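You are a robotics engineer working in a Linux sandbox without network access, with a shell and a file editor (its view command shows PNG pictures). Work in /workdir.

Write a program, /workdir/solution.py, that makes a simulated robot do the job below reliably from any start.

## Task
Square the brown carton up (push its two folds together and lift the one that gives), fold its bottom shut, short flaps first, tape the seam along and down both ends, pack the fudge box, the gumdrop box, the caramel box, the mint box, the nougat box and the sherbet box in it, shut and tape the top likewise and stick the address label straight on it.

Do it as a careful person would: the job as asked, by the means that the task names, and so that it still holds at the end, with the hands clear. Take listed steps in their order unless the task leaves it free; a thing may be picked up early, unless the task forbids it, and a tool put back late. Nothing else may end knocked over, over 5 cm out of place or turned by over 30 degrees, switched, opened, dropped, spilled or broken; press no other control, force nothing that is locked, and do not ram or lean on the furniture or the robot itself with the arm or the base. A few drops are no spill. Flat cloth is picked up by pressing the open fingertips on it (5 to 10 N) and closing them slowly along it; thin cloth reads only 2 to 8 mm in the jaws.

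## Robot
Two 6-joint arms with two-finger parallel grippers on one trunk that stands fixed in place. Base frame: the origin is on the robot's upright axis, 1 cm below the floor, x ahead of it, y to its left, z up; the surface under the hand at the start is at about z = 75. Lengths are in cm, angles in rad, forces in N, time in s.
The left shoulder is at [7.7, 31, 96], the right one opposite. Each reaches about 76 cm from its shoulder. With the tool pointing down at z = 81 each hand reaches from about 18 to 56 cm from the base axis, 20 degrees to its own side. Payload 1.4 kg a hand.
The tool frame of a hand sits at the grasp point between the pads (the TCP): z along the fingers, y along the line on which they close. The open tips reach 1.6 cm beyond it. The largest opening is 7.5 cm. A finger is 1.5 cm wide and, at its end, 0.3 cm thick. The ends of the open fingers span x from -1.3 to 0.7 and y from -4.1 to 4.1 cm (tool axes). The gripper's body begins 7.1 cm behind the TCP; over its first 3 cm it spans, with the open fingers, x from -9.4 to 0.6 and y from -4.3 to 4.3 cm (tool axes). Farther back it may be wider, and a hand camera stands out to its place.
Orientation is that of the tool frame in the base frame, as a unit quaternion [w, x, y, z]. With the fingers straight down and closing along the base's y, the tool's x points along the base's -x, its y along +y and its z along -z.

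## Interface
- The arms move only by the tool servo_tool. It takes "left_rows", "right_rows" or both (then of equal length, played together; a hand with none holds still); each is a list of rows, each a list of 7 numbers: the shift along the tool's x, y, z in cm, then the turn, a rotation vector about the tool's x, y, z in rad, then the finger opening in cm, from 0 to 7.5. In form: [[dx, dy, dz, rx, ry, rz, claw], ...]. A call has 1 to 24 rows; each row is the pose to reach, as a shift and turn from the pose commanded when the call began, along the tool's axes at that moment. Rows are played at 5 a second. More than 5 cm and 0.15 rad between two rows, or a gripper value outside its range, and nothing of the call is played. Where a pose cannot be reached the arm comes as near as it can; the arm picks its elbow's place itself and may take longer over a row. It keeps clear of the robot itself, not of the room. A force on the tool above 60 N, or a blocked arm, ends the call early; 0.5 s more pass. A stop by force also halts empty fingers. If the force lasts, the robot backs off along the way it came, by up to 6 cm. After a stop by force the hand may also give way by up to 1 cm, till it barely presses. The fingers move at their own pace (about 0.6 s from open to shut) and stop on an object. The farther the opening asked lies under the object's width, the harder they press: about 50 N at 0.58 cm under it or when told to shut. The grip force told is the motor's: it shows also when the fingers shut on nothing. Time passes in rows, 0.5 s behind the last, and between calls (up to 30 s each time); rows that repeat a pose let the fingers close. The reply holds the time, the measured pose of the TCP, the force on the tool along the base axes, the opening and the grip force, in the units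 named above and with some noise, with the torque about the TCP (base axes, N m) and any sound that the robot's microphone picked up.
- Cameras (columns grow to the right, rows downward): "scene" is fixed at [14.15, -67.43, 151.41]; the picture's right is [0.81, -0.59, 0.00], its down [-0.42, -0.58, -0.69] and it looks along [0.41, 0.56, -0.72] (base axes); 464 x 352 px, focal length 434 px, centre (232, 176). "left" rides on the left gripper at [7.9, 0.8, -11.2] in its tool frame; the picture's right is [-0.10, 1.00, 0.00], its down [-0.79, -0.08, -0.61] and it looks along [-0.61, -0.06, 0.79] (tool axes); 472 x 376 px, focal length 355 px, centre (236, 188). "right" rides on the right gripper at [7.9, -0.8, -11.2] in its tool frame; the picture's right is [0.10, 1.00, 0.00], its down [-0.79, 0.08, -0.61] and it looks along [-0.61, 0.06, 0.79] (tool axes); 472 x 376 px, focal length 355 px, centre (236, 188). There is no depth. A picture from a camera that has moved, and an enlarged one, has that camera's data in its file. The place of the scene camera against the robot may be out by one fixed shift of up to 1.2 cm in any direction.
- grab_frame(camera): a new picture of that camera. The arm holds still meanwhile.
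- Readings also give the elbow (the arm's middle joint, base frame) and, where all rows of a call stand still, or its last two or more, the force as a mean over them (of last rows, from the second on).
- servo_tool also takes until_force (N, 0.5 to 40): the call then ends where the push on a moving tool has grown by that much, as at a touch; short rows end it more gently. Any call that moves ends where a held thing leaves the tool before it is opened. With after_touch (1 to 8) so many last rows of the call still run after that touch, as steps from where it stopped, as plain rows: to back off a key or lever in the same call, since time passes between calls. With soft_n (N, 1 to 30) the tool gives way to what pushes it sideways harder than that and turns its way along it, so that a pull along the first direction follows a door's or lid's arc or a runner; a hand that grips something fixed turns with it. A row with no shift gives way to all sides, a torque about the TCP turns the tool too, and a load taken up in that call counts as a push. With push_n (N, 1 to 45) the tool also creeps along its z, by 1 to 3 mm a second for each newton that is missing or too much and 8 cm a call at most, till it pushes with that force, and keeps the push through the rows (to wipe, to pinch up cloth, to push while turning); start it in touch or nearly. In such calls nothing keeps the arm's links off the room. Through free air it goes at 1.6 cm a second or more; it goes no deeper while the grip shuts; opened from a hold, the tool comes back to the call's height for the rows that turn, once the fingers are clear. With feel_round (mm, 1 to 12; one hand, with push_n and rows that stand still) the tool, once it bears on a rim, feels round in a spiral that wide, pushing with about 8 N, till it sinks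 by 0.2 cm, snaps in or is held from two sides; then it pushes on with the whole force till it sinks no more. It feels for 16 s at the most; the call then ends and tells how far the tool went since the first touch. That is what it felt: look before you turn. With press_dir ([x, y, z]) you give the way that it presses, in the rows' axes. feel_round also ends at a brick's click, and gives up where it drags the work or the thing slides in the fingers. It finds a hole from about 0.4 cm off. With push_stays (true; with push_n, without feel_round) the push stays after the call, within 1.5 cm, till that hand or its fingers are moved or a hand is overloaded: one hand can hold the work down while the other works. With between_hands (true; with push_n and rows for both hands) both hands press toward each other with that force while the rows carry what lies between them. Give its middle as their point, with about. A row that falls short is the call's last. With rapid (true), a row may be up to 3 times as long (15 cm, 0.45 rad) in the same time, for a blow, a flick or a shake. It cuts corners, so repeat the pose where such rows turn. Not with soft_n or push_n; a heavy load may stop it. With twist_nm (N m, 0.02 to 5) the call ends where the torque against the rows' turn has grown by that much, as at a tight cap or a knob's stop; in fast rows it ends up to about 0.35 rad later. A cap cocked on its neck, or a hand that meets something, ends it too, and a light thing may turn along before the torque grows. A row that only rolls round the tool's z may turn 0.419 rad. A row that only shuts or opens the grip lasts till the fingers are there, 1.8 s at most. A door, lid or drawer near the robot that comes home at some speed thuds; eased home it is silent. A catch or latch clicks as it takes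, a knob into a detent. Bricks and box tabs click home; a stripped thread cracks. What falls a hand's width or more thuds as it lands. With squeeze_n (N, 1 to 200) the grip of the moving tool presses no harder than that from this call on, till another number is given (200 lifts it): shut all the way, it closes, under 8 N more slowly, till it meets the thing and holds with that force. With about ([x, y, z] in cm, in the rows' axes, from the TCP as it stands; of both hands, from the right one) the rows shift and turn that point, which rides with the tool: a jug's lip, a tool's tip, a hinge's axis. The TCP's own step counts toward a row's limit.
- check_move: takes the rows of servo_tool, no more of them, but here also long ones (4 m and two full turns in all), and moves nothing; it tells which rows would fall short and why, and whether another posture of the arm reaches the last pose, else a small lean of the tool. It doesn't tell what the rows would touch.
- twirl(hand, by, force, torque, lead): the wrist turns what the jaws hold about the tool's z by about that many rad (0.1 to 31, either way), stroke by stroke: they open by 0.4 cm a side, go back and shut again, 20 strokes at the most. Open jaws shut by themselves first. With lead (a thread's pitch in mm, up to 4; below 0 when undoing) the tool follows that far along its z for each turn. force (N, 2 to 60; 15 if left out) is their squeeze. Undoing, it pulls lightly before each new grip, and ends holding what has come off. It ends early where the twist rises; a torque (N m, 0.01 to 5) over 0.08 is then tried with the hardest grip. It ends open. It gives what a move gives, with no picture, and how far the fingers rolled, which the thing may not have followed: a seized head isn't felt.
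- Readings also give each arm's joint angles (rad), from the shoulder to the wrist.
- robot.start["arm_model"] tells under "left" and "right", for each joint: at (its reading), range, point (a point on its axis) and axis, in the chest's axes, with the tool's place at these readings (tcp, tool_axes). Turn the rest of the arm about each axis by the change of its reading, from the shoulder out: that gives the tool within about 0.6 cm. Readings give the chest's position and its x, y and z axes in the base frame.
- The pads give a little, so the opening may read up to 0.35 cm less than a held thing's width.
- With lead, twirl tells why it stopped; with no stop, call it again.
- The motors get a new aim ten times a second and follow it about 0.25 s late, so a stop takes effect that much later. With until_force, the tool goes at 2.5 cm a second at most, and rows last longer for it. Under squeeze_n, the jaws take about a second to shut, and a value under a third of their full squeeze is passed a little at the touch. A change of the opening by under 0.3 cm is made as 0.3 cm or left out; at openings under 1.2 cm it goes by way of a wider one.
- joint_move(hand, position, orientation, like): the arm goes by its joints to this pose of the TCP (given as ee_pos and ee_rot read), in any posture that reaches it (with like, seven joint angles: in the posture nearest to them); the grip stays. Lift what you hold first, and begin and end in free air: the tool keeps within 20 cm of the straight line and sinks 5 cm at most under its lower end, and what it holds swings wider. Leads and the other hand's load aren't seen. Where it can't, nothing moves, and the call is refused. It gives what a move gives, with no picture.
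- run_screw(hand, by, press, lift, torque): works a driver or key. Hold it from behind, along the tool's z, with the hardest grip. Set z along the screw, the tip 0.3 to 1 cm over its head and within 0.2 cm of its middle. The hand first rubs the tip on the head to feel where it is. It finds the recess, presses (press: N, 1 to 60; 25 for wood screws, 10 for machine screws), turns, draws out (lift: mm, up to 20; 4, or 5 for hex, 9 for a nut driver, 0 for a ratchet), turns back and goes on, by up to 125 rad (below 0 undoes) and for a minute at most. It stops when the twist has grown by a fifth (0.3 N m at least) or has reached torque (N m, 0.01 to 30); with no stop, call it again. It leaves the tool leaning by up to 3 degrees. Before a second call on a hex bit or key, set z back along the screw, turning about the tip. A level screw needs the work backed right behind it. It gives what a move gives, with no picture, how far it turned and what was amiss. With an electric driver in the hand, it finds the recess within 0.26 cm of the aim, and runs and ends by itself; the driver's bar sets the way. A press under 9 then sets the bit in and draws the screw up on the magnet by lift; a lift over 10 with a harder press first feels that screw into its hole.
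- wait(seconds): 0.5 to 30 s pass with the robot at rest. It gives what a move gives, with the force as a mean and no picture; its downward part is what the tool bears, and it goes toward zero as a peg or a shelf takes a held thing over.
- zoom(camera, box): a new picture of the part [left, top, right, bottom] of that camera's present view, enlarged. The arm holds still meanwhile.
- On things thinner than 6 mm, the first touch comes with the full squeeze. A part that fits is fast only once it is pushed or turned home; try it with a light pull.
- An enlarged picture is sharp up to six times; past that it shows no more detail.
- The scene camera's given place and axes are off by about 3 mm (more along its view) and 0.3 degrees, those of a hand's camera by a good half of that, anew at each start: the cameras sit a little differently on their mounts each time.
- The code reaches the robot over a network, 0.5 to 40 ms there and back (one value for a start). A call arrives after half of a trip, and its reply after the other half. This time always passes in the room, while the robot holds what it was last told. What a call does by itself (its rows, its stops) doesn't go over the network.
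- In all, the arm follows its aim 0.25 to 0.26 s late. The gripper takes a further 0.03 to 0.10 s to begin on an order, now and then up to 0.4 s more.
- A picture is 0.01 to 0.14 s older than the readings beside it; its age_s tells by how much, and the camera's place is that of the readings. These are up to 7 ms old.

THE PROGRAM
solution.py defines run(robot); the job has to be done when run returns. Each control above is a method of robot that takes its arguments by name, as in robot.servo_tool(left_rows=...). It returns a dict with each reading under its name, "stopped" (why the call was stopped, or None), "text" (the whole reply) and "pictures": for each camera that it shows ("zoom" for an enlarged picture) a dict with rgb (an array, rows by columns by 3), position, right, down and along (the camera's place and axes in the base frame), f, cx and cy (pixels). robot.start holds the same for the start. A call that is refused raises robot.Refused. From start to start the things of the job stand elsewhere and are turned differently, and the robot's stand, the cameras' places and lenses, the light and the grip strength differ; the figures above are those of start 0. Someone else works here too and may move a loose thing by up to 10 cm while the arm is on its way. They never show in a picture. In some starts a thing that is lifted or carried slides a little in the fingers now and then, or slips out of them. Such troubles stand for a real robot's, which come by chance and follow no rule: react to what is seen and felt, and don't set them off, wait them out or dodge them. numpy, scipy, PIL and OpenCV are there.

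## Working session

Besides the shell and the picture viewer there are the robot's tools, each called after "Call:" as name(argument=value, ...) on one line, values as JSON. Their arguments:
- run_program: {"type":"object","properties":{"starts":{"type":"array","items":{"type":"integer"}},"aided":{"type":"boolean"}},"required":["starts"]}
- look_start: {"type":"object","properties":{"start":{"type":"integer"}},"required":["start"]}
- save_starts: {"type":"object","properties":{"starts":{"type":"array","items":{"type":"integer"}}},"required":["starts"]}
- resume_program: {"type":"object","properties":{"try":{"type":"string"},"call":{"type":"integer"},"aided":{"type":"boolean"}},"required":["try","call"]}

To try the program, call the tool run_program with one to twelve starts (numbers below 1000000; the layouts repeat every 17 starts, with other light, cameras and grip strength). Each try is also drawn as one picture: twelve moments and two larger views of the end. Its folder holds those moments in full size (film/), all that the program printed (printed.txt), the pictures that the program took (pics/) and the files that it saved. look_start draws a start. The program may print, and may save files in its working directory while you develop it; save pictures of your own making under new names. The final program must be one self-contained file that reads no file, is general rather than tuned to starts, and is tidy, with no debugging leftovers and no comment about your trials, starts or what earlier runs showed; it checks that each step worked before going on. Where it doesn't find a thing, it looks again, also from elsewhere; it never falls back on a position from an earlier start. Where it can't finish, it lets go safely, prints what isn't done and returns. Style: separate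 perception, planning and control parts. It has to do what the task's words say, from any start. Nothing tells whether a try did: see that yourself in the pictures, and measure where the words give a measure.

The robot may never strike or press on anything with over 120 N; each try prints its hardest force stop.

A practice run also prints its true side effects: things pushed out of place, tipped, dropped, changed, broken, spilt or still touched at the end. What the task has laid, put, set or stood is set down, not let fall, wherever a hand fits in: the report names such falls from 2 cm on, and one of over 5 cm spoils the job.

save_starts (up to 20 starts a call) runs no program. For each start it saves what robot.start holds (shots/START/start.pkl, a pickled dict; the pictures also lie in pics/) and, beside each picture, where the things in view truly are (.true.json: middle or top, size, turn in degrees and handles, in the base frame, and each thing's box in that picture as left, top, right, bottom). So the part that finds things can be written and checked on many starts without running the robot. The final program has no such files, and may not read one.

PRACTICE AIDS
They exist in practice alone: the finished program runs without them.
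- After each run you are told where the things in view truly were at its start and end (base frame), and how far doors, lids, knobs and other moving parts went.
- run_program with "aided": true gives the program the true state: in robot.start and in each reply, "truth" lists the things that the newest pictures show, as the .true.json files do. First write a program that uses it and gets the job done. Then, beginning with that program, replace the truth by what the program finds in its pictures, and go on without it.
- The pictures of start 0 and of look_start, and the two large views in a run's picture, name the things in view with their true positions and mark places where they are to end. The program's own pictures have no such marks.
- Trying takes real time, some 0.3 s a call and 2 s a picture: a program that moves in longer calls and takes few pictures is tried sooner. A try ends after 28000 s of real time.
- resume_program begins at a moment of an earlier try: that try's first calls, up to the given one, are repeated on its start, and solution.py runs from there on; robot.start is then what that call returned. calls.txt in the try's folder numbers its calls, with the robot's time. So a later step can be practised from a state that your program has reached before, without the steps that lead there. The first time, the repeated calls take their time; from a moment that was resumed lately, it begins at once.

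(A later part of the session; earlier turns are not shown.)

```bash
cd /workdir && sed -n 1,260p src/g_plans.py
```

```text
# =============================================================================================
# Planning: where to work, and how to take hold of each thing
# =============================================================================================

def from_above(tools, height):
    """Paths that come straight down to the tool poses."""
    return np.stack([shift(z=height) @ tools, tools], -3)


HANGING_GRASP = shift(10, 0, -0.8) @ rot_y(165) @ rot_z(180)      # the tool in the gun's frame, turned so that the gun can hang


def plan_gun_grasp(arm, room, gun, *goals):
    """The plain grasp from above, pitched as little as reaches the gun and its goals, and the pose that takes it.

    If need be the hand comes askew, and the closing fingers turn the gun.
    """
    pitch, skew = grid(np.arange(5, 51, 5), np.arange(-30, 31, 10))
    grasps = shift(10, 0, -0.8) @ rot_y(180 - pitch)
    picks = gun.own_frame @ shift(10) @ rot_z(skew) @ shift(-10) @ grasps
    comfort = np.min([rate_paths(arm, from_above(tools, 11), room, OPEN)
                      for tools in (picks, *(goal.own_frame @ grasps for goal in goals))], 0)
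    index = best_of(comfort - 0.008 * pitch - 0.03 * np.abs(skew), 'take hold of the tape gun')
    return grasps[index], picks[index]


def gun_load(grasp):
    return np.c_[apply(inverse(grasp), Gun.BALLS[:, :3]), Gun.BALLS[:, 3]]


def gun_on_seam(carton, along, up, dip):
    """The gun's pose with its roller at this place in the seam's plane; at a dip of 90 it hangs plumb."""
    return carton.frame @ shift(along, 0, up) @ rot_x(90) @ rot_z(-dip) @ pose(-Gun.ROLLER)


TAB = 5.7                           # how far the tape goes down each end
FIRST_DIP, LAST_DIP = 98, 46


def rate_work_spots(arms, place, upright):
    """Where the carton stands on the table and the gun can go along all of its seam, and the merit of each spot.

    The seam points just past the left shoulder, so that the left arm can reach along the gun's far side.
    """
    shoulder = place_of(arms['left'].base)
    x, y, past = grid(np.arange(40, 53, 1), np.arange(-20, 15, 1.5), [1, 3, 5, 8])
    yaw = bearing([x - shoulder[0], y - shoulder[1]]) + past
    spots = Carton(x, y, place.table, yaw, place.carton.scale, corner=90, L=-16 * upright, lying=False, other_end_shut=upright)
    wall, grasp = spots.end + Gun.ROLLER_RADIUS, HANGING_GRASP
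    stations = ((wall + 4, -TAB, FIRST_DIP), (wall + 2, 3, FIRST_DIP), (0, 3, 75), (-wall, 3, LAST_DIP), (-wall, 1 - TAB, LAST_DIP + 1))
    paths = np.stack([gun_on_seam(spots, along, spots.top + up, dip) @ grasp for along, up, dip in stations], 1)
    room = room_of(place, place.carton, place.gun, *place.boxes.values())
    ground = spots.patch((-12.5, 12.5), (-9, 9))
    return spots, (rate_paths(arms['right'], paths, room, 2.2, 0, gun_load(grasp)) - 0.02 * np.abs(past - 5)
                   + 0.06 * np.minimum(place.inside_edges(ground).min(1), 1.5)
                   + 0.04 * np.minimum(distance_to([place.label, place.board], ground).min(1), 8))


def plan_closing_spot(arms, place, upright):
    """Where one end of the carton is folded shut and taped, within good reach of both hands."""
    spots, merit = rate_work_spots(arms, place, upright)
    return spots.moved_to(spots.frame[best_of(merit - 0.004 * np.hypot(spots.x - 42, spots.y + 7), 'tape the carton on the table')])


def plan_packing_spot(arms, place):
    """Near enough for the left hand to reach down into the carton."""
    spots, merit = rate_work_spots(arms, place, True)
    reach = norm((spots.place - place_of(arms['left'].base))[:, :2])
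    return spots.moved_to(spots.frame[best_of(merit - 0.08 * np.maximum(reach, 45), 'pack the carton on the table')])


def plan_gun_rest(arm, place, spot):
    """Where the gun can lie out of the way, turned so that either grasp reaches it."""
    x, y, yaw = grid(np.arange(12, 42, 2), np.arange(-76, -44, 2), np.arange(0, 80, 6))
    guns = replace(place.gun, x=x, y=y, yaw=yaw)
    room = room_of(place, place.gun)
    comfort = np.minimum(*(rate_paths(arm, from_above(guns.own_frame @ grasp, 11), room, OPEN)
                           for grasp in (HANGING_GRASP, plan_gun_grasp(arm, room, place.gun)[0])))
    ground = np.concatenate([guns.patch((0, 13), (-1, 1)), guns.patch((14, 31), (-4.5, 7.5))], 1)
    merit = (comfort + 0.1 * np.minimum(place.inside_edges(guns.patch((11, 27), (-2, 5))).min(1), 5)
             + 0.1 * np.minimum(distance_to(place.things(place.gun), ground).min(1), 4)
             + 0.015 * np.minimum(norm(ground - spot.point(14, 0, 0)).min(1), 22)
             - 0.004 * norm(guns.point(15, 0, 0) - place.gun.point(15, 0, 0)))
    return guns.moved_to(guns.frame[best_of(merit, 'lay the tape gun down within reach')])


def plan_squaring_spot(place, spot):
    """Where to slide the flat carton, with room at both folds for a finger."""
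    carton = place.carton
    x, y, yaw = grid(np.arange(38, 52, 1.5), np.arange(-22, 12, 2), np.arange(-100, -74, 5))
    ways = [replace(carton, x=carton.x + part * (x - carton.x), y=carton.y + part * (y - carton.y),
                    yaw=carton.yaw + part * (yaw - carton.yaw)) for part in (0.2, 0.5, 0.8, 1)]
    fixed, goals = [place.label, place.gun, place.board], ways[-1]
    space = [distance_to(fixed, way.patch((-21, 21), (-14, 14))).min(1) for way in ways]
    merit = (np.minimum(np.min(space, 0), 2) + np.minimum(space[-1], 4)
             + np.minimum(distance_to(fixed, goals.point(22, 0, 1.5)), 7)
             + np.minimum(place.inside_edges(goals.patch((-21, 4), (-14, 14))).min(1), 0)
             - 0.1 * np.hypot(x - spot.x + 1, y - spot.y) - 0.05 * np.abs(yaw + 87))
    return goals.moved_to(goals.frame[merit.argmax()])


def plan_rolling_spot(place, spot):
    """Where the carton comes to lie when it has been drawn back and rolled away from the robot."""
    x, y, yaw = grid(np.arange(38, 56), np.arange(-10, 11, 2), np.arange(-85, -29, 5))
    goals = replace(spot, x=x, y=y, yaw=yaw, lying=True, other_end_shut=True)
    ground = goals.patch((-12.5, 12.5), (-26, 9.5))
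    space = np.min([distance_to([place.label, place.board], ground).min(1), PEDESTAL.distance(ground + 9 * UP).min(1),
                    place.inside_edges(goals.patch((-11, 11), (-9.5, -9))).min(1)], 0)
    merit = np.minimum(space, 2.5) - 0.03 * np.abs(yaw - spot.yaw + 18) - 0.1 * np.hypot(x - spot.x - 2, y - spot.y - 7)
    return goals.moved_to(goals.frame[merit.argmax()])


def fold_touch(carton, hand, pitch, corner=0., up=0., out=0.):
    """A fingertip at the lying carton's left fold, or at its right one as that swings up to `corner`."""
    half = (carton.length + carton.width * cos(carton.corner)) / 2
    along = -half - CARD - out if hand == 'left' else carton.length - half + carton.width * cos(corner) + 2 * CARD + out
    height = up + (hand == 'right') * carton.width * sin(corner)
    lean = np.maximum(28, 0.75 * (corner - 40)) if hand == 'left' else 15 + np.clip(0.1 * (corner - 20), 0, 7)
    return fingertip_at(carton.point(along, 0, height), carton.frame @ rot_y(-lean) @ rot_z(90) @ rot_y(180 - pitch))


def fold_clasp(carton, hand, pitch, up=0., out=0.):
    """The open hand with its outer finger's pad at a fold of the flat carton, and the other finger above it."""
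    side = SIDE[hand]
    outer = carton.frame @ shift(side * ((carton.length + carton.width) / 2 + CARD + out), 0, up) @ rot_y(side * 20)
    return outer @ shift(-side * OPEN / 2) @ rot_z(90) @ rot_y(180 - pitch) @ pose(-FINGERTIP)


STRADDLE_GAP = 5.2


def fold_straddle(carton, pitch, corner, up, gap, out=0.):
    """The open fingers astride the raised right fold, with the inner one's tip over the upper wall.

    At the straddling gap the outer one's tip is at the right wall.
    """
    lean, slope = 38, np.clip(corner, 52, 104)
    fold = carton.length / 2 + carton.width * (cos(corner) - cos(carton.corner) / 2) + CARD
    along = fold - (STRADDLE_GAP * sin(lean) - up) * cos(slope) / sin(slope) - STRADDLE_GAP * cos(lean)
    inner = carton.frame @ shift(along + out, 0, carton.width * sin(corner) + 2 * CARD + up)
    return inner @ rot_y(lean - 20 * ramp(corner, 104, 136)) @ shift(gap / 2) @ rot_z(90) @ rot_y(180 - pitch) @ pose(-FINGERTIP)


def plan_fold_pitch(arm, poses, room, gap, liked=15):
    """The forward pitch at which a hand keeps its fold within reach; `poses` gives its poses for a pitch."""
    pitches = np.arange(-25, 51, 5)
    comfort = rate_paths(arm, np.stack(poses(pitches), 1), room, gap)
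    return pitches[best_of(comfort - 0.003 * np.abs(pitches - liked), 'reach the carton\'s fold')]


def flap_pinch(carton, name, along, slant, flip, depth, angle=None):
    """The tool with its pads on both faces of a flap, the fingers slanting along its crease."""
    return carton.flap_frame(name, angle) @ shift(along, 0, carton.flap - depth) @ rot_y(180 - slant) @ rot_z(flip)


PINCH_GAP = 4.5


def plan_pinch(arm, name, states, room, middling=0.004):
    """Poses of a pinch that holds a flap through states of the carton; the first and last are clear of it.

    A state is a pair: a motion of the whole carton, and the carton that it is applied to.
    """
    half = states[0][1].span(name) / 2 - 2.5
    along, slant, flip, depth = grid(np.linspace(-half, half, 9), np.arange(-80, 81, 8), [0, 180], [1.2, 2.2])
    pinches = [motion @ flap_pinch(carton, name, along, slant, flip, depth) for motion, carton in states]
    rooms = []
    for motion, carton in states:
        blocks = [Block(motion @ block.frame, block.half) for block in carton.blocks()]
        flap = blocks.pop(4 + FLAPS.index(name))
        rooms.append(room.plus(blocks, [flap]))
    comfort, ends = rate_paths(arm, np.stack(pinches, 1), rooms, 0, 0), []
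    for end in (0, -1):
        (motion, carton), flap = states[end], rooms[end].grasped[-1]
        below = (pinches[end][:, :3, :3] @ FINGER_BALLS[:, :3].T).swapaxes(1, 2) @ -flap.frame[:3, 2] + FINGER_BALLS[:, 3]
        ends.append(motion @ flap_pinch(carton, name, along, slant, flip, -1.2 - below.max(1)))
        comfort = np.minimum(comfort, rate_paths(arm, np.stack([ends[-1], pinches[end]], 1), rooms[end], PINCH_GAP, 0) + 0.05)
    best = best_of(comfort - middling * np.abs(along) - 0.001 * np.abs(slant) + 0.06 * depth, 'pinch the flap')
    return np.array([tools[best] for tools in (ends[0], *pinches, ends[1])])


def folding(carton, name, angle):
    """States of the carton while one flap is folded to the angle."""
    return [(np.eye(4), replace(carton, **{name: now})) for now in np.linspace(getattr(carton, name), angle, 5)]


def standing_up(lying, goal, bend):
    """States of a lying carton that is lifted by its upper flap, set on an edge, and tipped upright at the goal."""
    upright, half_width = replace(lying, lying=False), lying.width / 2 + CARD
    first = lying.frame @ shift(y=lying.flap / 2 - lying.rim / 2)
    last = goal.frame @ shift(y=-half_width)
    states = [(np.eye(4), replace(lying, F=-bend))]
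    for tilt, part, lift in ((75, 0, 1), (60, 0.15, 2.5), (50, 0.6, 2.5), (43, 1, 2), (43, 1, -0.2), (30, 1, -0.2),
                             (15, 1, -0.1), (0, 1, 0)):
        tipped = rot_x(tilt) @ shift(y=half_width)
        swing = min(0, apply(tipped, [0, half_width, lying.rim])[1])
        motion = blend(first, last, part) @ shift(0, -swing, lift) @ tipped
        states.append((motion @ inverse(upright.frame), replace(upright, F=-bend * tilt / 90)))
    return states


def plan_slide(arm, hand, carton, goal, room, squeeze):
    """Poses in which a gripping fingertip on a long wall takes the standing carton along; the first and last are clear of it.

    The left hand has the far wall, the right one the near wall.
    """
    ways = [carton.moved_to(blend(carton.frame, goal.frame, part)) for part in (0, 0, 0.5, 1, 1)]
    frames = [way.frame @ shift(0, -SIDE[hand] * (carton.width / 2 + CARD + out), carton.rim - 3.5)
              for way, out in zip(ways, (3, 0, 0, 0, 3))]
    return plan_touch(arm, frames, [room.plus(way.blocks()) for way in ways], vec(0, SIDE[hand] * squeeze, 0))


def plan_roll(arm, hand, carton, goal, room, squeeze):
    """Poses of the fingertip on this hand's end wall; the first and last are clear of it.

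    The carton is tilted onto its far edge, drawn back, and laid over that edge at the goal. The left
    fingertip grips and turns with it until it is past its balance; the right one is a smooth pivot.
    """
    first, last = carton.frame @ shift(y=carton.width / 2 + CARD), goal.frame @ shift(y=-carton.top / 2)
    most, quality = (60, tip_grip) if hand == 'left' else (0, tip_glide)
    frames, rooms = [], []
    for tilt, part, out in [(0, 0, 3), (0, 0, 0), (10, 0, 0), *((tilt, 1, 0) for tilt in (10, 28, 44, 60, 75, 90)), (90, 1, 3)]:
        motion = blend(first, last, part) @ shift(z=-0.6 * (tilt > 10)) @ rot_x(-tilt) @ inverse(first)
        frames.append(motion @ carton.frame @ shift(SIDE[hand] * (carton.end + out), -4, 14) @ rot_x(max(0, tilt - most)))
        rooms.append(room.plus(Block(motion @ block.frame, block.half) for block in carton.blocks()))
    return plan_touch(arm, frames, rooms, -SIDE[hand] * squeeze * X, quality)


def box_grasps(box, along, pitch, flip, roll=0, skew=0):
    """Tool poses in the box's frame, with the fingertips just over the table and the pads about `along` the box."""
    up = max(0.2, box.size[2] - 3.2) + 0.9 * np.abs(sin(pitch)) + 4 * np.abs(sin(roll))
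    tip = shift(along, 0, up) @ rot_z(flip + skew) @ shift(-1.2 * sin(pitch)) @ rot_x(roll) @ rot_y(180 + pitch)
    return tip @ pose(-FINGERTIP)


def box_load(box, in_tool):
    """Balls that cover a box whose frame has this pose in the tool's."""
    radius = box.size[2] / 2
    return np.c_[apply(in_tool, rectangle(*np.abs(box.size[:2] - 2 * radius)) + radius * UP), np.full(4, radius + 0.3)]


def rate_picks(arm, box, room, neat):
    """The grasps that can be had, as tool poses in the box's frame, and the comfort of each."""
    along, pitch, flip = grid(np.linspace(-1, 1, 7) * (box.size[0] / 2 - 1.7), np.arange(-78, 79, 6), [0, 180])
    roll, skew = grid([0], [0, -6, 6]) if neat else grid([0, -9, 9, -18, 18], [0, -7, 7, -14, 14, -21, 21])
    grasps = box_grasps(box, along[:, None], pitch[:, None], flip[:, None], roll, skew)
    fits = ((np.abs(along)[:, None] + box.size[1] / 2 * np.abs(sin(skew)) < box.size[0] / 2 - 1.6)
            & (box.size[1] + np.abs(sin(skew)) + 1.2 < OPEN * cos(skew) * cos(roll))
            & (OPEN * np.abs(sin(roll)) + 1.1 < box.size[2]))
    comfort = np.full(fits.shape, -np.inf)
    comfort[fits] = rate_paths(arm, from_above(box.frame @ grasps[fits], 5), room.plus(grasped=box.blocks()), OPEN, 0)
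    comfort -= 0.012 * np.abs(roll) + 0.0005 * skew ** 2
    usable = np.flatnonzero(np.isfinite(comfort).any(1))
    return grasps[usable, comfort[usable].argmax(1)], (comfort.max(1) - 0.03 * along ** 2 - 0.001 * np.abs(pitch))[usable]


def rate_hands(arms, box, place, room):
    """How easily each hand takes the box. The right one can only pass it on, by way of the flat carton's top."""
    relay = place.carton.lying and box.table < place.table + CARD
    return {hand: rate_picks(arms[hand], box, room, False)[1].max(initial=-1) - 0.25 * (hand == 'right') for hand in HANDS[:1 + relay]}
```

```bash
cd /workdir && sed -n 260,447p src/g_plans.py; cat src/h_control.py
```

```text
    return {hand: rate_picks(arms[hand], box, room, False)[1].max(initial=-1) - 0.25 * (hand == 'right') for hand in HANDS[:1 + relay]}


def plan_transfer(arm, box, goals, merits, room, goal_room, release, neat):
    """The index of the best goal frame, and the poses at which to take the box and to set it down there."""
    grasps, comfort = rate_picks(arm, box, room, neat)
    puts = goals[:, None] @ grasps
    ease = rate_paths(arm, from_above(puts.reshape(-1, 4, 4), 5), goal_room, release, 0).reshape(puts.shape[:2])
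    goal, grasp = np.unravel_index(best_of(ease + merits[:, None] + comfort, 'move the box'), ease.shape)
    return goal, box.frame @ grasps[grasp], puts[goal, grasp]


def busy_ground(*areas):
    """Points that cover the areas, each given as a carton and limits in its frame."""
    return np.vstack([carton.patch(along, across) for carton, along, across in areas])


def free_spots(arm, box, place, busy, room):
    """Frames that are clear of the busy ground, and where the hand can take the box again in this room; with their merits.

    Best are those that allow the pitches needed for packing, and then the outermost, as they leave space for more boxes.
    """
    x, y, turn = grid(np.arange(20, 66, 1.5), np.arange(14, 66, 1.5), np.arange(-90, 90, 22.5))
    boxes = replace(box, x=x, y=y, table=place.table, yaw=bearing([x - 6, y - 30]) + turn)
    space = distance_to(place.things(box), boxes.patch((-4, 4), (-4, 4), 4)).min(1)
    apart, inside, reach = cdist(boxes.place, busy).min(1) - 4.5, place.inside_edges(boxes.place), np.hypot(x - 6, y - 30)
    merit = (0.08 * np.minimum(space, 2) + 0.005 * np.minimum(apart, 22) + 0.03 * np.minimum(inside, 5)
             - 0.015 * np.abs(reach - np.clip(reach, 27, 47)) - 0.4 * sin(turn) ** 2)
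    free = np.flatnonzero((space > 0.7) & (apart > 0) & (inside > 3.5))
    picks = boxes.frame[free, None] @ box_grasps(box, 0, *grid([-18, -36, 6, -48], [0, 180]))
    possible = rate_paths(arm, from_above(picks.reshape(-1, 4, 4), 5), room, OPEN, 0).reshape(-1, 4, 2).max(2) > 0.1
    merit[free] += 0.2 * possible[:, :2].sum(1)
    free = free[possible.any(1)]
    best = free[np.argsort(-merit[free])[:200:1 + (len(free) > 100)]]
    return np.concatenate([boxes.frame[best], boxes.frame[best] @ rot_z(180)]), np.tile(merit[best], 2)


def handover_spots(box, carton):
    """Frames on the flat carton where the left hand can take the box over, and the merit of each."""
    along, across, turn = grid([-15, -10, -5], [-5, 0, 5], np.arange(-180, 180, 22.5))
    x, y, top = carton.point(along, across, 3 * CARD).T
    boxes = replace(box, x=x, y=y, table=top, yaw=bearing([x - 6, y - 30]) + turn)
    return boxes.frame, -0.3 * sin(turn) ** 2 - 0.01 * np.hypot(x - 6, y - 30)


def pushed(box, side, end, far):
    """A box after a push on the side that faces against `side`, and the frame of the spot that is touched.

    Pushed in the middle, it slides; pushed near one end, it turns about the other.
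    """
    depth, breadth = np.roll(box.size[:2] / 2, side // 90)
    pivot = box.frame @ rot_z(side) @ shift(y=-end * (breadth + 1))
    motion = pivot @ (rot_z(-end * np.degrees(far / 2 / breadth)) if end else shift(far))
    return box.moved_to(motion @ inverse(pivot) @ box.frame), motion @ shift(-depth - 0.5, 2 * end * breadth, max(1, box.size[2] - 1.6))


def plan_nudge(arms, box, place):
    """A push that makes a box easier to grip: the hand, the box afterwards, and the poses of the fingertip.

    The first pose is above the box, and so is the last.
    """
    room, options = room_of(place, box), []
    for side, end, far in itertools.product((0, 90, 180, 270), (-1, 0, 1), (3, 5, 7.5)):
        if end and side % 180 == 0:
            continue
        stages = [pushed(box, side, end, part * far) for part in (0, 0.5, 1)]
        goal = stages[-1][0]
        ground = np.vstack([stage.patch(*np.outer(box.size[:2], (-0.5, 0.5))) for stage, _ in stages[1:]])
        if distance_to(place.things(box), ground).min() > 0.8 and place.inside_edges(goal.place) > 4:
            away = (goal.place - place_of(arms['left'].base))[:2]
            awkward = abs(norm(away) - 40) + 8 * abs(sin(goal.yaw - bearing(away)))
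            options.append((max(rate_hands(arms, goal, place, room).values()) - 0.02 * awkward, stages))
    for _, stages in sorted(options, key=lambda option: -option[0]):
        (_, first), _, (goal, last) = stages
        stages = [(box, first @ shift(-1.5, 0, 4.5)), (box, first @ shift(-1.5)), *stages, (goal, last @ shift(-1.5, 0, 4.5))]
        for hand in HANDS:
            with contextlib.suppress(NoWay):
                return hand, goal, plan_touch(arms[hand], [frame for _, frame in stages],
                                              [room.plus(stage.blocks()) for stage, _ in stages], 0.5 * X, tip_lead)
    raise NoWay('there is no way to push the box within reach')


def plan_flap_push(arm, hand, name, states, rooms, across=0.):
    """Poses in which a shut fingertip hovers before a short flap, and then has it in each later state of the carton."""
    frames = [states[0].flap_frame(name, getattr(states[0], name) - 22)] + [state.flap_frame(name) for state in states[1:]]
    points = [apply(frame, [0, -0.35, 6.6]) + states[0].way(0, across, 0) for frame in frames]
    return plan_stroke(arm, points, [room.plus(state.blocks()) for room, state in zip(rooms, states)],
                       states[0].way(-0.5 * SIDE[hand], 0, -1))


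def plan_flap_press(arm, hand, carton, name, room):
    """Poses in which a gripping fingertip takes a creased flap down; the first and last are clear of it."""
    now = getattr(carton, name)
    stations = [(now - 12, 11), (now - 13, 7.3), *np.linspace((now - 3, 7), (90, 6.6), 5), (45, 11)]
    points = np.array([apply(carton.flap_frame(name, angle), [0, -CARD / 2, out]) for angle, out in stations])
    grip = np.minimum(*(tip_grip(ATTITUDES, carton.flap_frame(name, angle)[:3, 1]) for angle in (now, 80)))
    index, along = grid(np.flatnonzero(grip > 0.03), [0, 3, 6, 8.5] if hand == 'left' else [3, 6, 8.5])
    paths = fingertip_at(points + carton.way(SIDE[hand] * along, 0, 0)[:, None], ATTITUDES[index, None])
    comfort = rate_paths(arm, paths, room.plus(carton.blocks(name + 'LR')), 0, 4)
    plumb = -ATTITUDES[index, 2, 2]
    return paths[best_of(comfort + np.minimum(grip[index], 0.2) + 0.5 * plumb - 0.02 * along, 'press the flap down')]


def plan_far_hold(arm, carton, room):
    """A fingertip on the shut far flap that leaves way for the near one, as close to the middle as is comfortable."""
    room = room.plus(carton.blocks()).plus(carton.sweep('N'), spare=1.2)
    alongs, holds, merits = (-1, -3, -5, -7, -9), {}, np.full(5, -np.inf)
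    for index, along in enumerate(alongs):
        with contextlib.suppress(NoWay):
            holds[index] = hold = plan_hold(arm, carton.point(along, 4.2, carton.top), room, 15, 7)
            merits[index] = rate_paths(arm, hold[None, None], room, 0, 4)[0] + min(tip_grip(hold, -UP), 0.25) + 0.03 * along
    return holds[best_of(merits, 'hold the far flap down')]


def plan_seam_hold(arm, carton, room):
    """The open fingers with one tip on each shut long flap, near the left end."""
    along, pitch, skew, flip = grid([-6, -7.5, -9], np.arange(0, 51, 5), [0, -10, 10, -20, 20], [0, 180])
    tools = fingertip_at(carton.point(along, 0, carton.top), carton.frame @ rot_z(skew) @ rot_y(180 - pitch) @ rot_z(flip))
    comfort = rate_paths(arm, from_above(tools, 7), room, OPEN)
    return tools[best_of(comfort - 0.003 * np.abs(pitch - 25) - 0.004 * np.abs(skew), 'hold the flaps down')]


def packing_place(carton, box):
    """The next box as it is to lie, in the carton's frame.

    The right end takes two stacks of two, and the two lowest boxes go before them. The left end stays
    empty, so that its flap can be pushed far in.
    """
    count, (length, width, _) = len(carton.contents), box.size
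    side = (1, -1, -1, 1, 1, -1)[count]
    right_end = carton.length / 2 - 0.5
    if count in (1, 3):
        right_end -= carton.contents[0].size[0] + (1.5 if side > 0 else 0.9)
    packed = replace(box, x=right_end - length / 2, y=side * (width / 2 + 0.6), table=2 * CARD, yaw=0)
    if count < 4:
        return packed
    under = carton.contents[1 - side]
    return replace(packed, x=packed.x - 0.4, y=under.y, table=under.table + under.size[2])


def plan_entry(arm, carton, put, drop, room, gap):
    """Poses that lead from above the open flaps down to `drop` over the pose at which a box is set down."""
    local = inverse(carton.frame) @ shift(z=drop) @ put
    along, across, pitch = grid(np.arange(-1, 5) - local[0, 3], [0.5, 0.8], np.arange(-15, 41, 5))
    rise = carton.rim + carton.flap + 4.5 - local[2, 3]
    paths = np.stack([carton.frame @ pose(place_of(local) + part * vec(along, -across * local[1, 3], rise))
                      @ rot_y(-pitch * part ** 2) @ pose(axes=local[:3, :3]) for part in np.linspace(1, 0, 7)], 1)
    comfort = rate_paths(arm, paths, room, gap, 0) + rate_paths(arm, paths[:, :-2], room, 0)
    return paths[best_of(comfort - 0.002 * np.abs(pitch), 'get into the carton')]


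LABEL_FREE = 9.5        # how much of the label sticks out of the fingers
LABEL_PIN = 4.4         # from its middle to where it is pressed on first


def label_pinch(face, tilt, slant, flip):
    """The tool with a label's end between its pads, bent up by the tilt."""
    tip = fingertip_at(vec(0, -1.6 * sin(slant), 0), rot_z(slant) @ rot_y(90) @ rot_z(90 + flip))
    return face @ shift(Label.LENGTH / 2 - LABEL_FREE) @ rot_y(tilt) @ tip


def peeling(label, pinch, heights):
    """The pinch at these heights over a label, whose far end stays in place until it hangs free."""
    ahead = LABEL_FREE - np.sqrt(LABEL_FREE ** 2 - np.minimum(heights, 0.65 * LABEL_FREE) ** 2)
    return pose(label.way(ahead, 0, heights)) @ pinch


def plan_labelling(arms, place):
    """The label as it is to lie beside the seam, the right hand's pinch at the feeder and there, and the left one's pin."""
    label, carton = place.label, place.carton
    tilt, slant, flip, turn, half = grid([20, 25, 30, 35], np.arange(-60, 61, 7.5), [0, 180], [0, 180], [-1, 1])
    x, y, _ = carton.point(0, half * 0.24 * carton.width, 0).T
    goals = Label(x, y, place.table, carton.yaw + turn, height=carton.top)
    picks, puts = label_pinch(label.face, tilt, slant, flip), label_pinch(goals.face, tilt, slant, flip)
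    paths = [np.stack([pose(lying.way(along, 0, up)) @ pinch for along, up in ((-4.5, 0), (0, 0), (2, 8), (-4, 5))], 1)
             for lying, pinch in ((label, picks), (goals, shift(z=0.8) @ puts))]
    rooms = room_of(place, label).plus(label.blocks()[:1]), room_of(place)
    comfort = np.minimum(*(rate_paths(arms['right'], path, room, 0) for path, room in zip(paths, rooms)))
    merit = np.minimum(comfort, 0.15) - 0.006 * tilt - 0.002 * np.abs(slant)
    while True:
        best = best_of(merit, 'bring the label onto the carton')
        room = replace(room_of(place), balls=arms['right'].swept(paths[1][best, :2], 2))
        with contextlib.suppress(NoWay):
            pin = plan_hold(arms['left'], apply(goals.face[best], LABEL_PIN * X), room, 8, 4)
            return goals.moved_to(goals.frame[best]), picks[best], puts[best], pin
        merit[best] = -np.inf


# =============================================================================================
# Control: driving the two arms
# =============================================================================================

class Hands:
    """Moves the tools to true poses; the arm models turn these into what the motors should read."""

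    def __init__(self, robot):
        self.robot = robot
        self.reading = dict(robot.start)
        self.ideal = {hand: Arm(hand) for hand in HANDS}
        self.arm = dict(self.ideal)
        self.order = {hand: self.read_pose(hand) for hand in HANDS}
        self.sent = dict(self.order)
        self.sense = dict.fromkeys(HANDS, np.zeros(6))
        self.gap = dict.fromkeys(HANDS, OPEN)
        self.load = dict.fromkeys(HANDS)
        self.pinching = dict.fromkeys(HANDS, False)
        self.holding_down = dict.fromkeys(HANDS, False)
        self.adrift = set()

    def call(self, control, **arguments):
        try:
            reply = getattr(self.robot, control)(**arguments)
        except self.robot.Refused as refusal:
            raise Trouble(f'{control} was refused: {refusal}') from refusal
        self.reading.update(reply)
        return reply

    def read_pose(self, hand):
        w, x, y, z = self.reading[f'{hand}_ee_rot']
        return pose(self.reading[f'{hand}_ee_pos'], Rotation.from_quat([x, y, z, w]).as_matrix())

    def joints(self, hand):
        return self.ideal[hand].solve(self.read_pose(hand))[0]

    def ordered_joints(self, hand):
        return self.ideal[hand].solve(self.order[hand])[0]

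    def tool(self, hand):
        return self.arm[hand].tool(self.joints(hand))

    def fingertip(self, hand):
        return apply(self.tool(hand), FINGERTIP)

    def opening(self, hand):
        return self.reading[f'{hand}_finger_gap']

    def holds(self, hand):
        """Whether the fingers, told once more to shut, still meet something thick."""
        self.play({hand: [self.order[hand]] * 8})
        return self.opening(hand) > 1

    def busy(self, hand):
        return self.pinching[hand] or self.holding_down[hand]

    def balls(self, hand):
        """They cover the arm as it is and as it is aimed, since the robot keeps the aims of its arms apart."""
        middles, radii = self.arm[hand].balls(np.array([self.joints(hand), self.ordered_joints(hand)]), self.opening(hand), self.load[hand])
        return np.vstack(middles), np.tile(radii, 2)

    def pressing(self, hand, tool, force):
        return self.arm[hand].exerting(tool, (force, FINGERTIP))

    def wait(self, seconds):
        self.call('wait', seconds=seconds)

    def move(self, step=3., turn=0.13, **goals):
        """Straight through the poses given for each hand, by at most `step` and `turn` a row."""
        corners = {hand: [self.order[hand]] for hand in goals}
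        for hand, tools in goals.items():
            joints, margins = self.arm[hand].solve(np.reshape(tools, (-1, 4, 4)))
            if margins.min() < -0.15:
                raise Trouble(f'a pose is out of the {hand} arm\'s reach')
            corners[hand] += list(self.ideal[hand].tool(np.clip(joints, *JOINT_RANGE)))
        self.play(in_steps(corners, step, turn))

    def lower(self, hand, tool, heights):
        """Down by way of these heights over the pose, making up for what the hand strays; gives how high it stays."""
        trim = np.zeros(3)
        for goal in shift(z=heights) @ tool:
            self.move(**{hand: pose(trim) @ goal}, step=1.2)
            miss = place_of(goal - self.tool(hand))
            trim = np.clip(trim + miss, -1.5, 1.5)
        return -miss[2]

    def insist(self, **goals):
        """A move of open fingers. The robot stops it if card that was between both pads comes free; it then goes on."""
        try:
            self.move(**goals)
        except Trouble as trouble:
            if 'left the tool' not in str(trouble):
                raise
            self.move(**goals)

    def play(self, paths, **options):
        aims = {}
        for hand, path in paths.items():
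            aims[hand], self.sense[hand] = self.ideal[hand].leading(np.array([self.order[hand], *path]), self.sense[hand])
            aims[hand][0] = self.sent[hand]
        aims = in_steps(aims, 4.95, 0.148)
        count = len(next(iter(aims.values())))
        for batch in np.array_split(np.arange(count), -(-count // 24)):
            self.send({hand: [poses[index] for index in batch] for hand, poses in aims.items()}, **options)
        self.order.update({hand: path[-1] for hand, path in paths.items()})

    def send(self, aims, **options):
        reply = self.call('servo_tool', **options, **{f'{hand}_rows': [self.row(hand, aim) for aim in aims[hand]] for hand in aims})
        self.adrift.update(hand for hand in HANDS if reply['stopped'] or f'{hand} hand out of reach' in reply['text'])
        self.sent.update({hand: aims[hand][-1] for hand in aims})
        if reply['stopped']:
            for hand in aims:
                self.count_from(hand, self.read_pose(hand))
            raise Trouble(f'a move was cut short ({reply["stopped"]})')

    def count_from(self, hand, order):
        self.order[hand], self.sent[hand], self.sense[hand] = order, order, np.zeros(6)

    def aim_anew(self, hand, order):
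        """After a stop or a shortfall, the pose from which the robot counts its rows is not known. This sets it."""
        x, y, z, w = Rotation.from_matrix(order[:3, :3]).as_quat().tolist()
        self.count_from(hand, self.read_pose(hand))
        with contextlib.suppress(Trouble):
            if not self.call('joint_move', hand=hand, position=place_of(order).tolist(), orientation=[w, x, y, z])['stopped']:
                self.count_from(hand, order)
                self.adrift.remove(hand)

    def row(self, hand, aim):
        offset = apply(inverse(self.sent[hand]), place_of(aim))
        return [*offset.round(4).tolist(), *turn_between(self.sent[hand], aim).round(6).tolist(), float(self.gap[hand])]

    def grip(self, squeeze=200, **gaps):
        gaps = {hand: gap for hand, gap in gaps.items() if gap != self.gap[hand]}
        if gaps:
            self.gap.update(gaps)
            self.play({hand: [self.order[hand]] for hand in gaps}, squeeze_n=squeeze)

    def pinch(self, hand):
        self.pinching[hand] = True
        self.grip(**{hand: 0})

    def unpinch(self, hand, clear):
        self.grip(**{hand: PINCH_GAP})
        self.pinching[hand] = False
        self.move(**{hand: clear}, step=2)

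    def draw_back(self, hand, distance, way=None):
        """Along the fingers or the given way, as far as the arm can."""
        tool = self.tool(hand)
        tools = pose(np.outer(np.linspace(0, distance, 9), -tool[:3, 2] if way is None else unit(way))) @ tool
        self.move(**{hand: tools[max(0, np.cumprod(self.arm[hand].solve(tools)[1] > -0.02).sum() - 1)]}, step=2)

    def travel(self, hand, goal, room, step=4.5):
        """To a tool pose or a posture, round whatever is in the room."""
        arm = self.arm[hand]
        if goal.ndim == 2:
            goal, margin = arm.solve(goal)
            if margin < -0.03:
                raise Trouble(f'a goal is out of the {hand} arm\'s reach')
        if hand in self.adrift:
            self.aim_anew(hand, self.read_pose(hand))
        start, goal = np.clip([self.ordered_joints(hand), goal], *JOINT_RANGE)
        if np.abs(goal - start).max() < 0.003:
            return
        room = replace(room, balls=self.balls(OTHER[hand]))
        poses = self.ideal[hand].tool(plan_route(arm, start, goal, room, self.opening(hand), self.load[hand]))
        path = [poses[0]]
        for before, after in zip(poses, poses[1:]):
            if norm(place_of(after) - place_of(path[-1])) > step or norm(turn_between(path[-1], after)) > 0.032 * step:
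                path.append(before)
        self.play({hand: path[1:] + [poses[-1]]})
        miss = norm(place_of(poses[-1] - self.read_pose(hand)))
        if miss > 2.5 and self.load[hand] is None:
            self.adrift.add(hand)
        if hand in self.adrift:
            if miss > 4:
                raise Trouble(f'the {hand} arm fell short of its goal')
            self.aim_anew(hand, poses[-1])
```

```bash
cd /workdir && ./show search refine fit_carton carton_spread tape_depths stands_bottom_up Carton; ./show look_at_carton look_at_tape
```

```text
# d_vision.py
def search(thing, spread, sightings, rounds=12, crowd=120):
    """Vary the fields named in `spread` until the thing fits the sightings; gives it and its score."""
    names, sigma = list(spread), np.array(list(spread.values()), float)
    start = np.array([getattr(thing, name) for name in names], float)
    for sighting in sightings:
        sighting.attend(thing.faces().reshape(-1, 3), 3 + 2 * spread.get('x', 0))

    def scores(guesses):
        faces = varied(thing, names, guesses).faces()
        return sum(sighting.score(faces) for sighting in sightings) - 0.1 * norm((guesses - start) / sigma) ** 2

    dice = np.random.default_rng(0)
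    guesses = np.vstack([start, start + sigma * dice.normal(size=(3 * crowd, len(names)))])
    values = scores(guesses)
    for reach in np.geomspace(0.7, 0.06, rounds):
        best = np.argsort(-values)[:crowd // 8]
        steps = dice.standard_t(2, size=(crowd, len(names))) * (dice.random((crowd, len(names))) < 0.5)
        first, second, third = guesses[dice.choice(best, (3, crowd))]
        fresh = first + 0.5 * (second - third) * dice.random((crowd, 1)) + 0.6 * reach * sigma * steps
        fresh = np.clip(fresh, start - 3 * sigma, start + 3 * sigma)
        guesses, values = np.vstack([guesses[best], fresh]), np.r_[values[best], scores(fresh)]
    return varied(thing, names, guesses[values.argmax()]), values.max()
# d_vision.py
def refine(thing, spread, sightings):
    """Lay the outline of a nearly placed thing onto its contours."""
    names, sigma = list(spread), np.array(list(spread.values()), float)
    start = np.array([getattr(thing, name) for name in names], float)
    contours = [(inverse(sighting.view.frame), sighting.contour((thing.faces(), 1.))) for sighting in sightings]

    def misses(steps):
        faces = varied(thing, names, start + sigma * steps).faces()
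        seen = [apply(camera, faces) for camera, _ in contours]
        return np.concatenate([beyond_outline(faces, rays) * norm(faces).mean() / 0.15
                               for faces, (_, rays) in zip(seen, contours)])

    return varied(thing, names, start + sigma * robust_fit(misses, len(names)))
# e_find.py
def fit_carton(expected, spread, sightings):
    """The carton that fits the sightings best, or None if they contradict even that one's outline."""
    carton, _ = search(expected, spread, sightings, rounds=6 + 2 * len(spread))
    carton = refine(carton, {name: min(sigma, 0.5 if name in ('x', 'y') else 2) for name, sigma in spread.items()}, sightings)
    match, visible = np.transpose([agreement(carton, sighting) for sighting in sightings])
    against, telling = np.sum([misfit(carton, sighting) for sighting in sightings], 0)
    if visible.sum() < 0.3 or match @ visible < 0.75 * visible.sum() or against > 0.09 * telling:
        return None
    if carton.lying and carton.other_end_shut and stands_bottom_up(carton, [sighting.view for sighting in sightings]):
        return None
    return replace(carton, N=min(carton.N, 90), F=min(carton.F, 90))
# e_find.py
def carton_spread(expected, given, wider):
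    """By how much each measure may be off. Once a fit has failed, every flap is in doubt."""
    spread = dict(x=1.5, y=1.5, yaw=4, corner=0.05 if expected.other_end_shut else 3.5)
    if not expected.lying:
        spread.update({name: 2 * wider for name in FLAPS if wider > 1 or (name in 'NF' and getattr(expected, name) < 15)})
    return {name: sigma * wider for name, sigma in {**spread, **given}.items()}
# e_find.py
def tape_depths(carton, views):
    """How much deeper the brown is on the seam's line than beside it: up the right end, along the top, down the left.

    Glare can wash it out, so the clearest view counts. It is NaN where no view shows it.
    """
    downs = np.array([3.5, 2.5, 1.5])
    points = np.vstack([vec(carton.end, 0, carton.top - downs), vec(np.linspace(10.5, -10.5, 8), 0, carton.top),
                        vec(-carton.end, 0, carton.top - downs[::-1])])
    normals = np.repeat([X, UP, -X], (3, 8, 3), 0) @ carton.frame[:3, :3].T
    points = apply(carton.frame, points[:, None] + vec(0, [-1, -0.6, 0.6, 1, -6, -5, 5, 6], 0))
    depths = np.full(len(points), np.nan)
    for view in views:
        pixels = view.project(points)
        depth = view.sample(view.tint, pixels) @ unit(view.brown)
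        shown = (view.shows(pixels) & ~view.sample(view.hidden, pixels) & (depth > 0.15)).all(1)
        shown &= (unit(place_of(view.frame) - points[:, 0]) * normals).sum(1) > 0.4
        depths = np.fmax(depths, np.where(shown, depth[:, :4].mean(1) - depth[:, 4:].mean(1), np.nan))
    return depths
# e_find.py
def stands_bottom_up(carton, views):
    """Its outline is then much the same as on its side, but the tape is on top."""
    return (tape_depths(replace(carton, lying=False, other_end_shut=False), views)[3:-3] > 0.15).sum() > 4
# c_things.py
class Carton(Thing):
    """The carton. Its frame is on the table under its middle, x along its length to the right.

    The flap angles are those of the end that is worked on, from 0 (open) to 90 (shut). That end is
    on top, or faces the robot while the carton is lying.
    """
    corner: float = 2.          # angle between the walls: 0 flat, 90 square
    N: float = 0.
    R: float = 0.
    F: float = 0.
    L: float = 0.
    lying: bool = True
    other_end_shut: bool = False
    contents: tuple = ()        # boxes, in the carton's frame

    length = property(lambda self: 24.0 * self.scale)       # inside measures
    width = property(lambda self: 17.0 * self.scale)
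    wall = property(lambda self: 10.1 * self.scale)
    flap = property(lambda self: self.width / 2)
    rim = property(lambda self: self.wall + (CARD / 2 if self.other_end_shut else self.flap))
    top = property(lambda self: self.rim + CARD / 2)        # of the shut long flaps
    end = property(lambda self: self.length / 2 + CARD)     # x of the right wall's outside

    def span(self, name):
        return self.length if name in 'NF' else self.width

    def holds(self, box):
        return (np.abs(apply(inverse(self.frame), box.place))[:2] < (self.length / 2, self.width / 2)).all()

    def opened_to(self, corner):
        """The lying carton after its walls have swung up, the lowest one staying in place."""
        moved = self.frame @ shift(self.width / 2 * (cos(corner) - cos(self.corner)))
        return replace(self.moved_to(moved), corner=corner)

    def hinge(self, name):
        """Frame in the middle of a flap's crease: x along it, y inward, z along the open flap."""
        tube = self.frame
        if self.lying:
            whole = self.rim + self.flap
            tube = tube @ shift(0, whole / 2, CARD + self.width / 2 * sin(self.corner)) @ rot_x(90)
        if name in 'FL':
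            tube = tube @ rot_z(180)
        if name in 'NF':
            middle = shift(-self.width / 2 * cos(self.corner), -self.width / 2 * sin(self.corner), self.rim)
        else:
            middle = shift(self.length / 2, 0, self.rim - CARD) @ rot_z(self.corner)
        return tube @ middle @ shift(y=-CARD / 2)

    def flap_frame(self, name, angle=None):
        return self.hinge(name) @ rot_x(-np.asarray(getattr(self, name) if angle is None else angle))

    def panels(self):
        """Frame, half width and half height of the four walls and then of the four flaps."""
        heights = [self.rim if name in 'NF' else self.rim - 1.5 * CARD for name in FLAPS]
        walls = [(self.hinge(name) @ shift(z=-height / 2), self.span(name) / 2, height / 2)
                 for name, height in zip(FLAPS, heights)]
        return walls + [(self.flap_frame(name) @ shift(z=self.flap / 2), self.span(name) / 2 - CARD, self.flap / 2)
                        for name in FLAPS]

    def faces(self):
        outsides = [apply(frame, vec(wide, CARD / 2, high)[..., None, :] * CORNERS[FACES[2]])
                    for frame, wide, high in self.panels()]
        if self.other_end_shut and not self.lying:
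            outsides.append(apply(self.frame, rectangle(self.length, self.width)))
        return np.stack(np.broadcast_arrays(*outsides), -3)

    def blocks(self, without=''):
        card = [Block(frame, vec(wide, CARD / 2, high))
                for name, (frame, wide, high) in zip('....' + FLAPS, self.panels()) if name not in without]
        return card + [Block(self.frame @ box.middle, box.size / 2) for box in self.contents]

    def sweep(self, name):
        """Blocks that cover the way of a flap as it is shut."""
        return [replace(self, **{name: angle}).blocks()[4 + FLAPS.index(name)] for angle in range(15, 91, 15)]
# i_eyes.py
    def look_at_carton(self, hands=HANDS, or_else=(), **spread):
        """Fit the carton anew; `spread` tells by how much its place and angles may differ from the belief.

        If the belief does not fit, the states `or_else` are tried as well.
        """
        belief, views = self.place.carton, []
        middle = belief.faces().reshape(-1, 3).mean(0)
        for wider in (1, 2, 4):
            for hand in hands:
                views += self.glance(hand, middle, np.add((34, 50), 2 * wider), views)
            sightings = [sight_carton(view) for view in views[-4:] + [self.close_up(middle, 44 + 6 * wider)]]
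            for expected in (belief, *or_else):
                carton = fit_carton(expected, carton_spread(expected, spread, wider), sightings)
                if carton:
                    self.place.carton = carton
                    return carton
        raise Trouble('the carton is not as it should be')
# i_eyes.py
    def look_at_tape(self):
        """Whether tape shows wherever the seam's line can be seen."""
        carton = self.place.carton
        views = [self.close_up(carton.point(0, 0, carton.top - 3), 36)]
        for hand in HANDS:
            outward = carton.way(SIDE[hand], 0, 0)
            views += self.glance(hand, carton.point(SIDE[hand] * 8, 0, carton.top), (25, 42), steepness=15, side=outward + 0.7 * UP)
        depths = tape_depths(carton, views)
        print('   tape', np.round(depths * 100))
        return not (depths < 0.08).any()
```

```bash
cd /workdir && cat src/i_eyes.py | sed -n 1,135p; ./show plan_touch tip_grip tip_glide tip_lead plan_glance 2>/dev/null | head -80
```

```text
# =============================================================================================
# Control: taking pictures, and keeping track of the things
# =============================================================================================

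class Eyes:
    """Points the cameras, and enters what they find in the workplace."""

    def __init__(self, hands, place):
        self.hands, self.place = hands, place
        self.calibration = Calibration()
        self.overview = None

    def shoot(self, camera, box=None):
        hands = self.hands
        if box is None:
            picture = hands.call('grab_frame', camera=camera)['pictures'][camera]
        else:
            picture = hands.call('zoom', camera=camera, box=[int(side) for side in box])['pictures']['zoom']
        return Shot(camera, picture, {hand: hands.joints(hand) for hand in HANDS},
                    {hand: hands.opening(hand) for hand in HANDS}, dict(hands.load))

    def view(self, camera, box=None):
        return self.calibration.view(self.shoot(camera, box))

    def close_up(self, point, size):
        """The scene camera's view of about so many cm round a point."""
        whole = self.overview
        half = whole.size / 2 * min(1., whole.focal * size / norm(point - place_of(whole.frame)) / whole.size[1])
        middle = np.clip(whole.project(point), half, whole.size - half)
        return self.view('scene', [*(middle - half), *(middle + half)])

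    def tour(self, hand, targets, distances, room):
        hands, shots = self.hands, []
        room = replace(room, balls=hands.balls(OTHER[hand]))
        for joints in spread_out([viewpoints(hand, hands.arm[hand], target, distances, room) for target in targets],
                                 hands.joints(hand)):
            with contextlib.suppress(Trouble):
                hands.travel(hand, joints, room)
                shots.append(self.shoot(hand))
        return shots

    def glance(self, hand, target, distances, unlike=(), steepness=35, side=None):
        """Views of the target from a handy posture: one, or none if there is no way.

        If it can, the camera keeps away from the views `unlike`, and on the given `side` of the target.
        """
        hands, room = self.hands, room_of(self.place)
        if hands.busy(hand) or hands.load[hand] is not None:
            return []
        arm, (middles, radii) = hands.arm[hand], hands.balls(OTHER[hand])
        room = replace(room, balls=(middles, radii - 3.5 * hands.busy(OTHER[hand])))
        joints = viewpoints(hand, arm, target, distances, room, steepness)
        if not len(joints):
            return []
        cost = norm((joints - hands.joints(hand)) * [1.5, 1, 1, 1, 1, 0.7])
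        sights = unit(place_of(arm.tool(joints) @ hand_camera(hand)) - target)
        if side is not None:
            cost += 8 * norm(sights - unit(side))
        for view in unlike:
            cost += 6 * ramp(norm(sights - unit(place_of(view.frame) - target)), 0.6, 0)
        middles, radii = arm.balls(joints, 0)
        scene_line = np.linspace(target, place_of(self.overview.frame), 20)
        cost += 3 * ramp((cdist(middles.reshape(-1, 3), scene_line).min(1).reshape(-1, len(radii)) - radii).min(1), 16, 0)
        for index in np.argsort(cost)[:3]:
            with contextlib.suppress(Trouble):
                hands.travel(hand, joints[index], room)
                return [self.view(hand)]
        return []

    def survey(self):
        """Calibrate the arms and cameras on the flat carton, then find everything else."""
        hands, place, calibration = self.hands, self.place, self.calibration
        for hand in HANDS:
            hands.travel(hand, REST[hand], Room(84))
        hands.grip(left=0, right=0)
        carton = self.find_carton_roughly()
        room = Room(carton.table + 7, (Block(shift(carton.x + 54, 0, 100), vec(30, 100, 60)),))
        width, height = self.overview.size
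        shots = [self.shoot('scene', [left * width, top * height, (left + 0.6) * width, (top + 0.6) * height])
                 for left, top in zip(*grid([0, 0.4], [0, 0.4]))]
        sides = []
        for hand in HANDS:
            side = SIDE[hand]
            corners = [(17, 10), (17, -10), (-17, 10), (-17, -10), (17, 10), (17, -10), (-10, 0), (10, 0), (0, 0)]
            shots += self.tour(hand, [carton.point(side * along, across, 0) for along, across in corners], (25, 45), room)
            beside = [(-7, 34), (12, 34), (20, 18)]
            sides += self.tour(hand, [carton.place + [ahead, -side * out, 0] for ahead, out in beside], (33, 48), room)
            hands.travel(hand, REST[hand], room)
        place.carton, miss = calibration.fit(shots, carton)
        if miss > 0.25:
            raise Trouble('the cameras do not agree on where the carton lies')
        hands.arm = {hand: calibration.arm(hand) for hand in HANDS}
        views = [calibration.view(shot) for shot in shots + sides]
        for ahead, out in ((0, 30), (20, 25), (-10, 40), (10, 50)):
            missing = self.find_things(views)
            for hand in {'left' if name in BOXES else 'right' for name in missing}:
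                targets = [carton.place + [ahead + step, -SIDE[hand] * out, 0] for step in (-8, 8)]
                views += [calibration.view(shot) for shot in self.tour(hand, targets, (30, 55), room)]
            if not missing:
                return self.find_furniture(views)
        raise Trouble('not found: ' + ', '.join(missing))

    def find_carton_roughly(self):
        self.overview = self.view('scene')
        carton = find_flat_carton(self.overview, 75)
        for hand, side in itertools.product(HANDS, (-10, 10, -25)):
            if not carton:
                for shot in self.tour(hand, [vec(42, side, 75)], (48, 62), Room(88)):
                    carton = find_flat_carton(self.calibration.view(shot), 75)
                self.hands.travel(hand, REST[hand], Room(88))
        if not carton:
            raise Trouble('not found: the carton')
        return carton

    def find_things(self, views):
        """Look for what is not found yet; gives the names of what is still missing."""
        place, (x, y, table) = self.place, self.place.carton.place
        place.gun = place.gun or find_gun(Gun(x - 13, y - 40, table, 0), 21, views)
        place.label = place.label or find_label(Label(x + 20, y - 28, table, 0), 18, views)
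        for name in sorted(set(BOXES) - set(place.boxes), key=PLAINEST_FIRST.index):
            box = find_box(name, Box(x + 5, y + 25, table, 0), 36, views, place.things())
            if box:
                place.boxes[name] = box
        found = {'tape gun': place.gun, 'label': place.label, **dict.fromkeys(BOXES), **place.boxes}
        return [name for name, thing in found.items() if not thing]

    def find_furniture(self, views):
        place, middle = self.place, self.place.carton.place
        place.edges = [find_edge(middle + 10 * X, 90, np.arange(30, 80, 0.7), 50, views),
                       find_edge(middle + 10 * X, -90, np.arange(40, 80, 0.7), 50, views),
                       find_edge(middle, 180, np.arange(13, 30, 0.7), 90, views)]
        front = find_edge(middle + 6 * Y, 180, -np.arange(16, 45, 0.7), 40, views)
        place.board = Board(front.x, front.y, front.table, front.yaw + 180)

    def look_at_carton(self, hands=HANDS, or_else=(), **spread):
# f_planning.py
def plan_touch(arm, frames, rooms, force, quality=tip_grip, least=0.):
    """Poses in which a shut fingertip rides with the frames and can exert the force at their origin.

    The force is given in the frames' axes; the touch has at least the given quality.
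    """
    worth = quality(ATTITUDES, force)
    paths = np.array(frames) @ fingertip_at(np.zeros(3), ATTITUDES[worth > least])[:, None]
    comfort = rate_paths(arm, paths, rooms, 0, 4)
    alive = np.isfinite(comfort)
    aims = arm.straining(paths[alive], (frames[0][:3, :3] @ force, FINGERTIP))
    strain = joint_margin(aims).min(1) + 0.05
    if isinstance(rooms, Room) and rooms.balls:
        strain = np.minimum(strain, 0.1 * rooms.apart(*arm.balls(aims[:, 0], 0)).min(1) - 0.1)
    comfort[alive] = np.where(strain > 0, np.minimum(comfort[alive], strain), -np.inf)
    return paths[best_of(comfort + (np.minimum(worth, 0.1) + 0.1 * worth)[worth > least], 'put a fingertip there')]
# b_arm.py
def tip_grip(attitude, way):
    """Above 0 if a fingertip that presses this way touches with its rubber end."""
    edge, side, end = np.moveaxis(unit(way) @ attitude[..., :3, :3], -1, 0)
    return np.where(end > 0, 1 - np.hypot(edge / np.where(edge > 0, 0.64, 0.45), side / 0.9), -1)
# b_arm.py
def tip_glide(attitude, way):
    """Above 0 if it touches with its smooth outside, or its smooth edge on the camera's side."""
    edge, side, end = np.moveaxis(unit(way) @ attitude[..., :3, :3], -1, 0)
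    return np.minimum(np.maximum(edge - 0.78, np.abs(side) - 0.92), end - 0.22)
# b_arm.py
def tip_lead(attitude, way):
    """Above 0 if it does not trail so much that the finger's flank would ride up on the thing."""
    return attitude[..., :3, 2] @ unit(way) + 0.15
```

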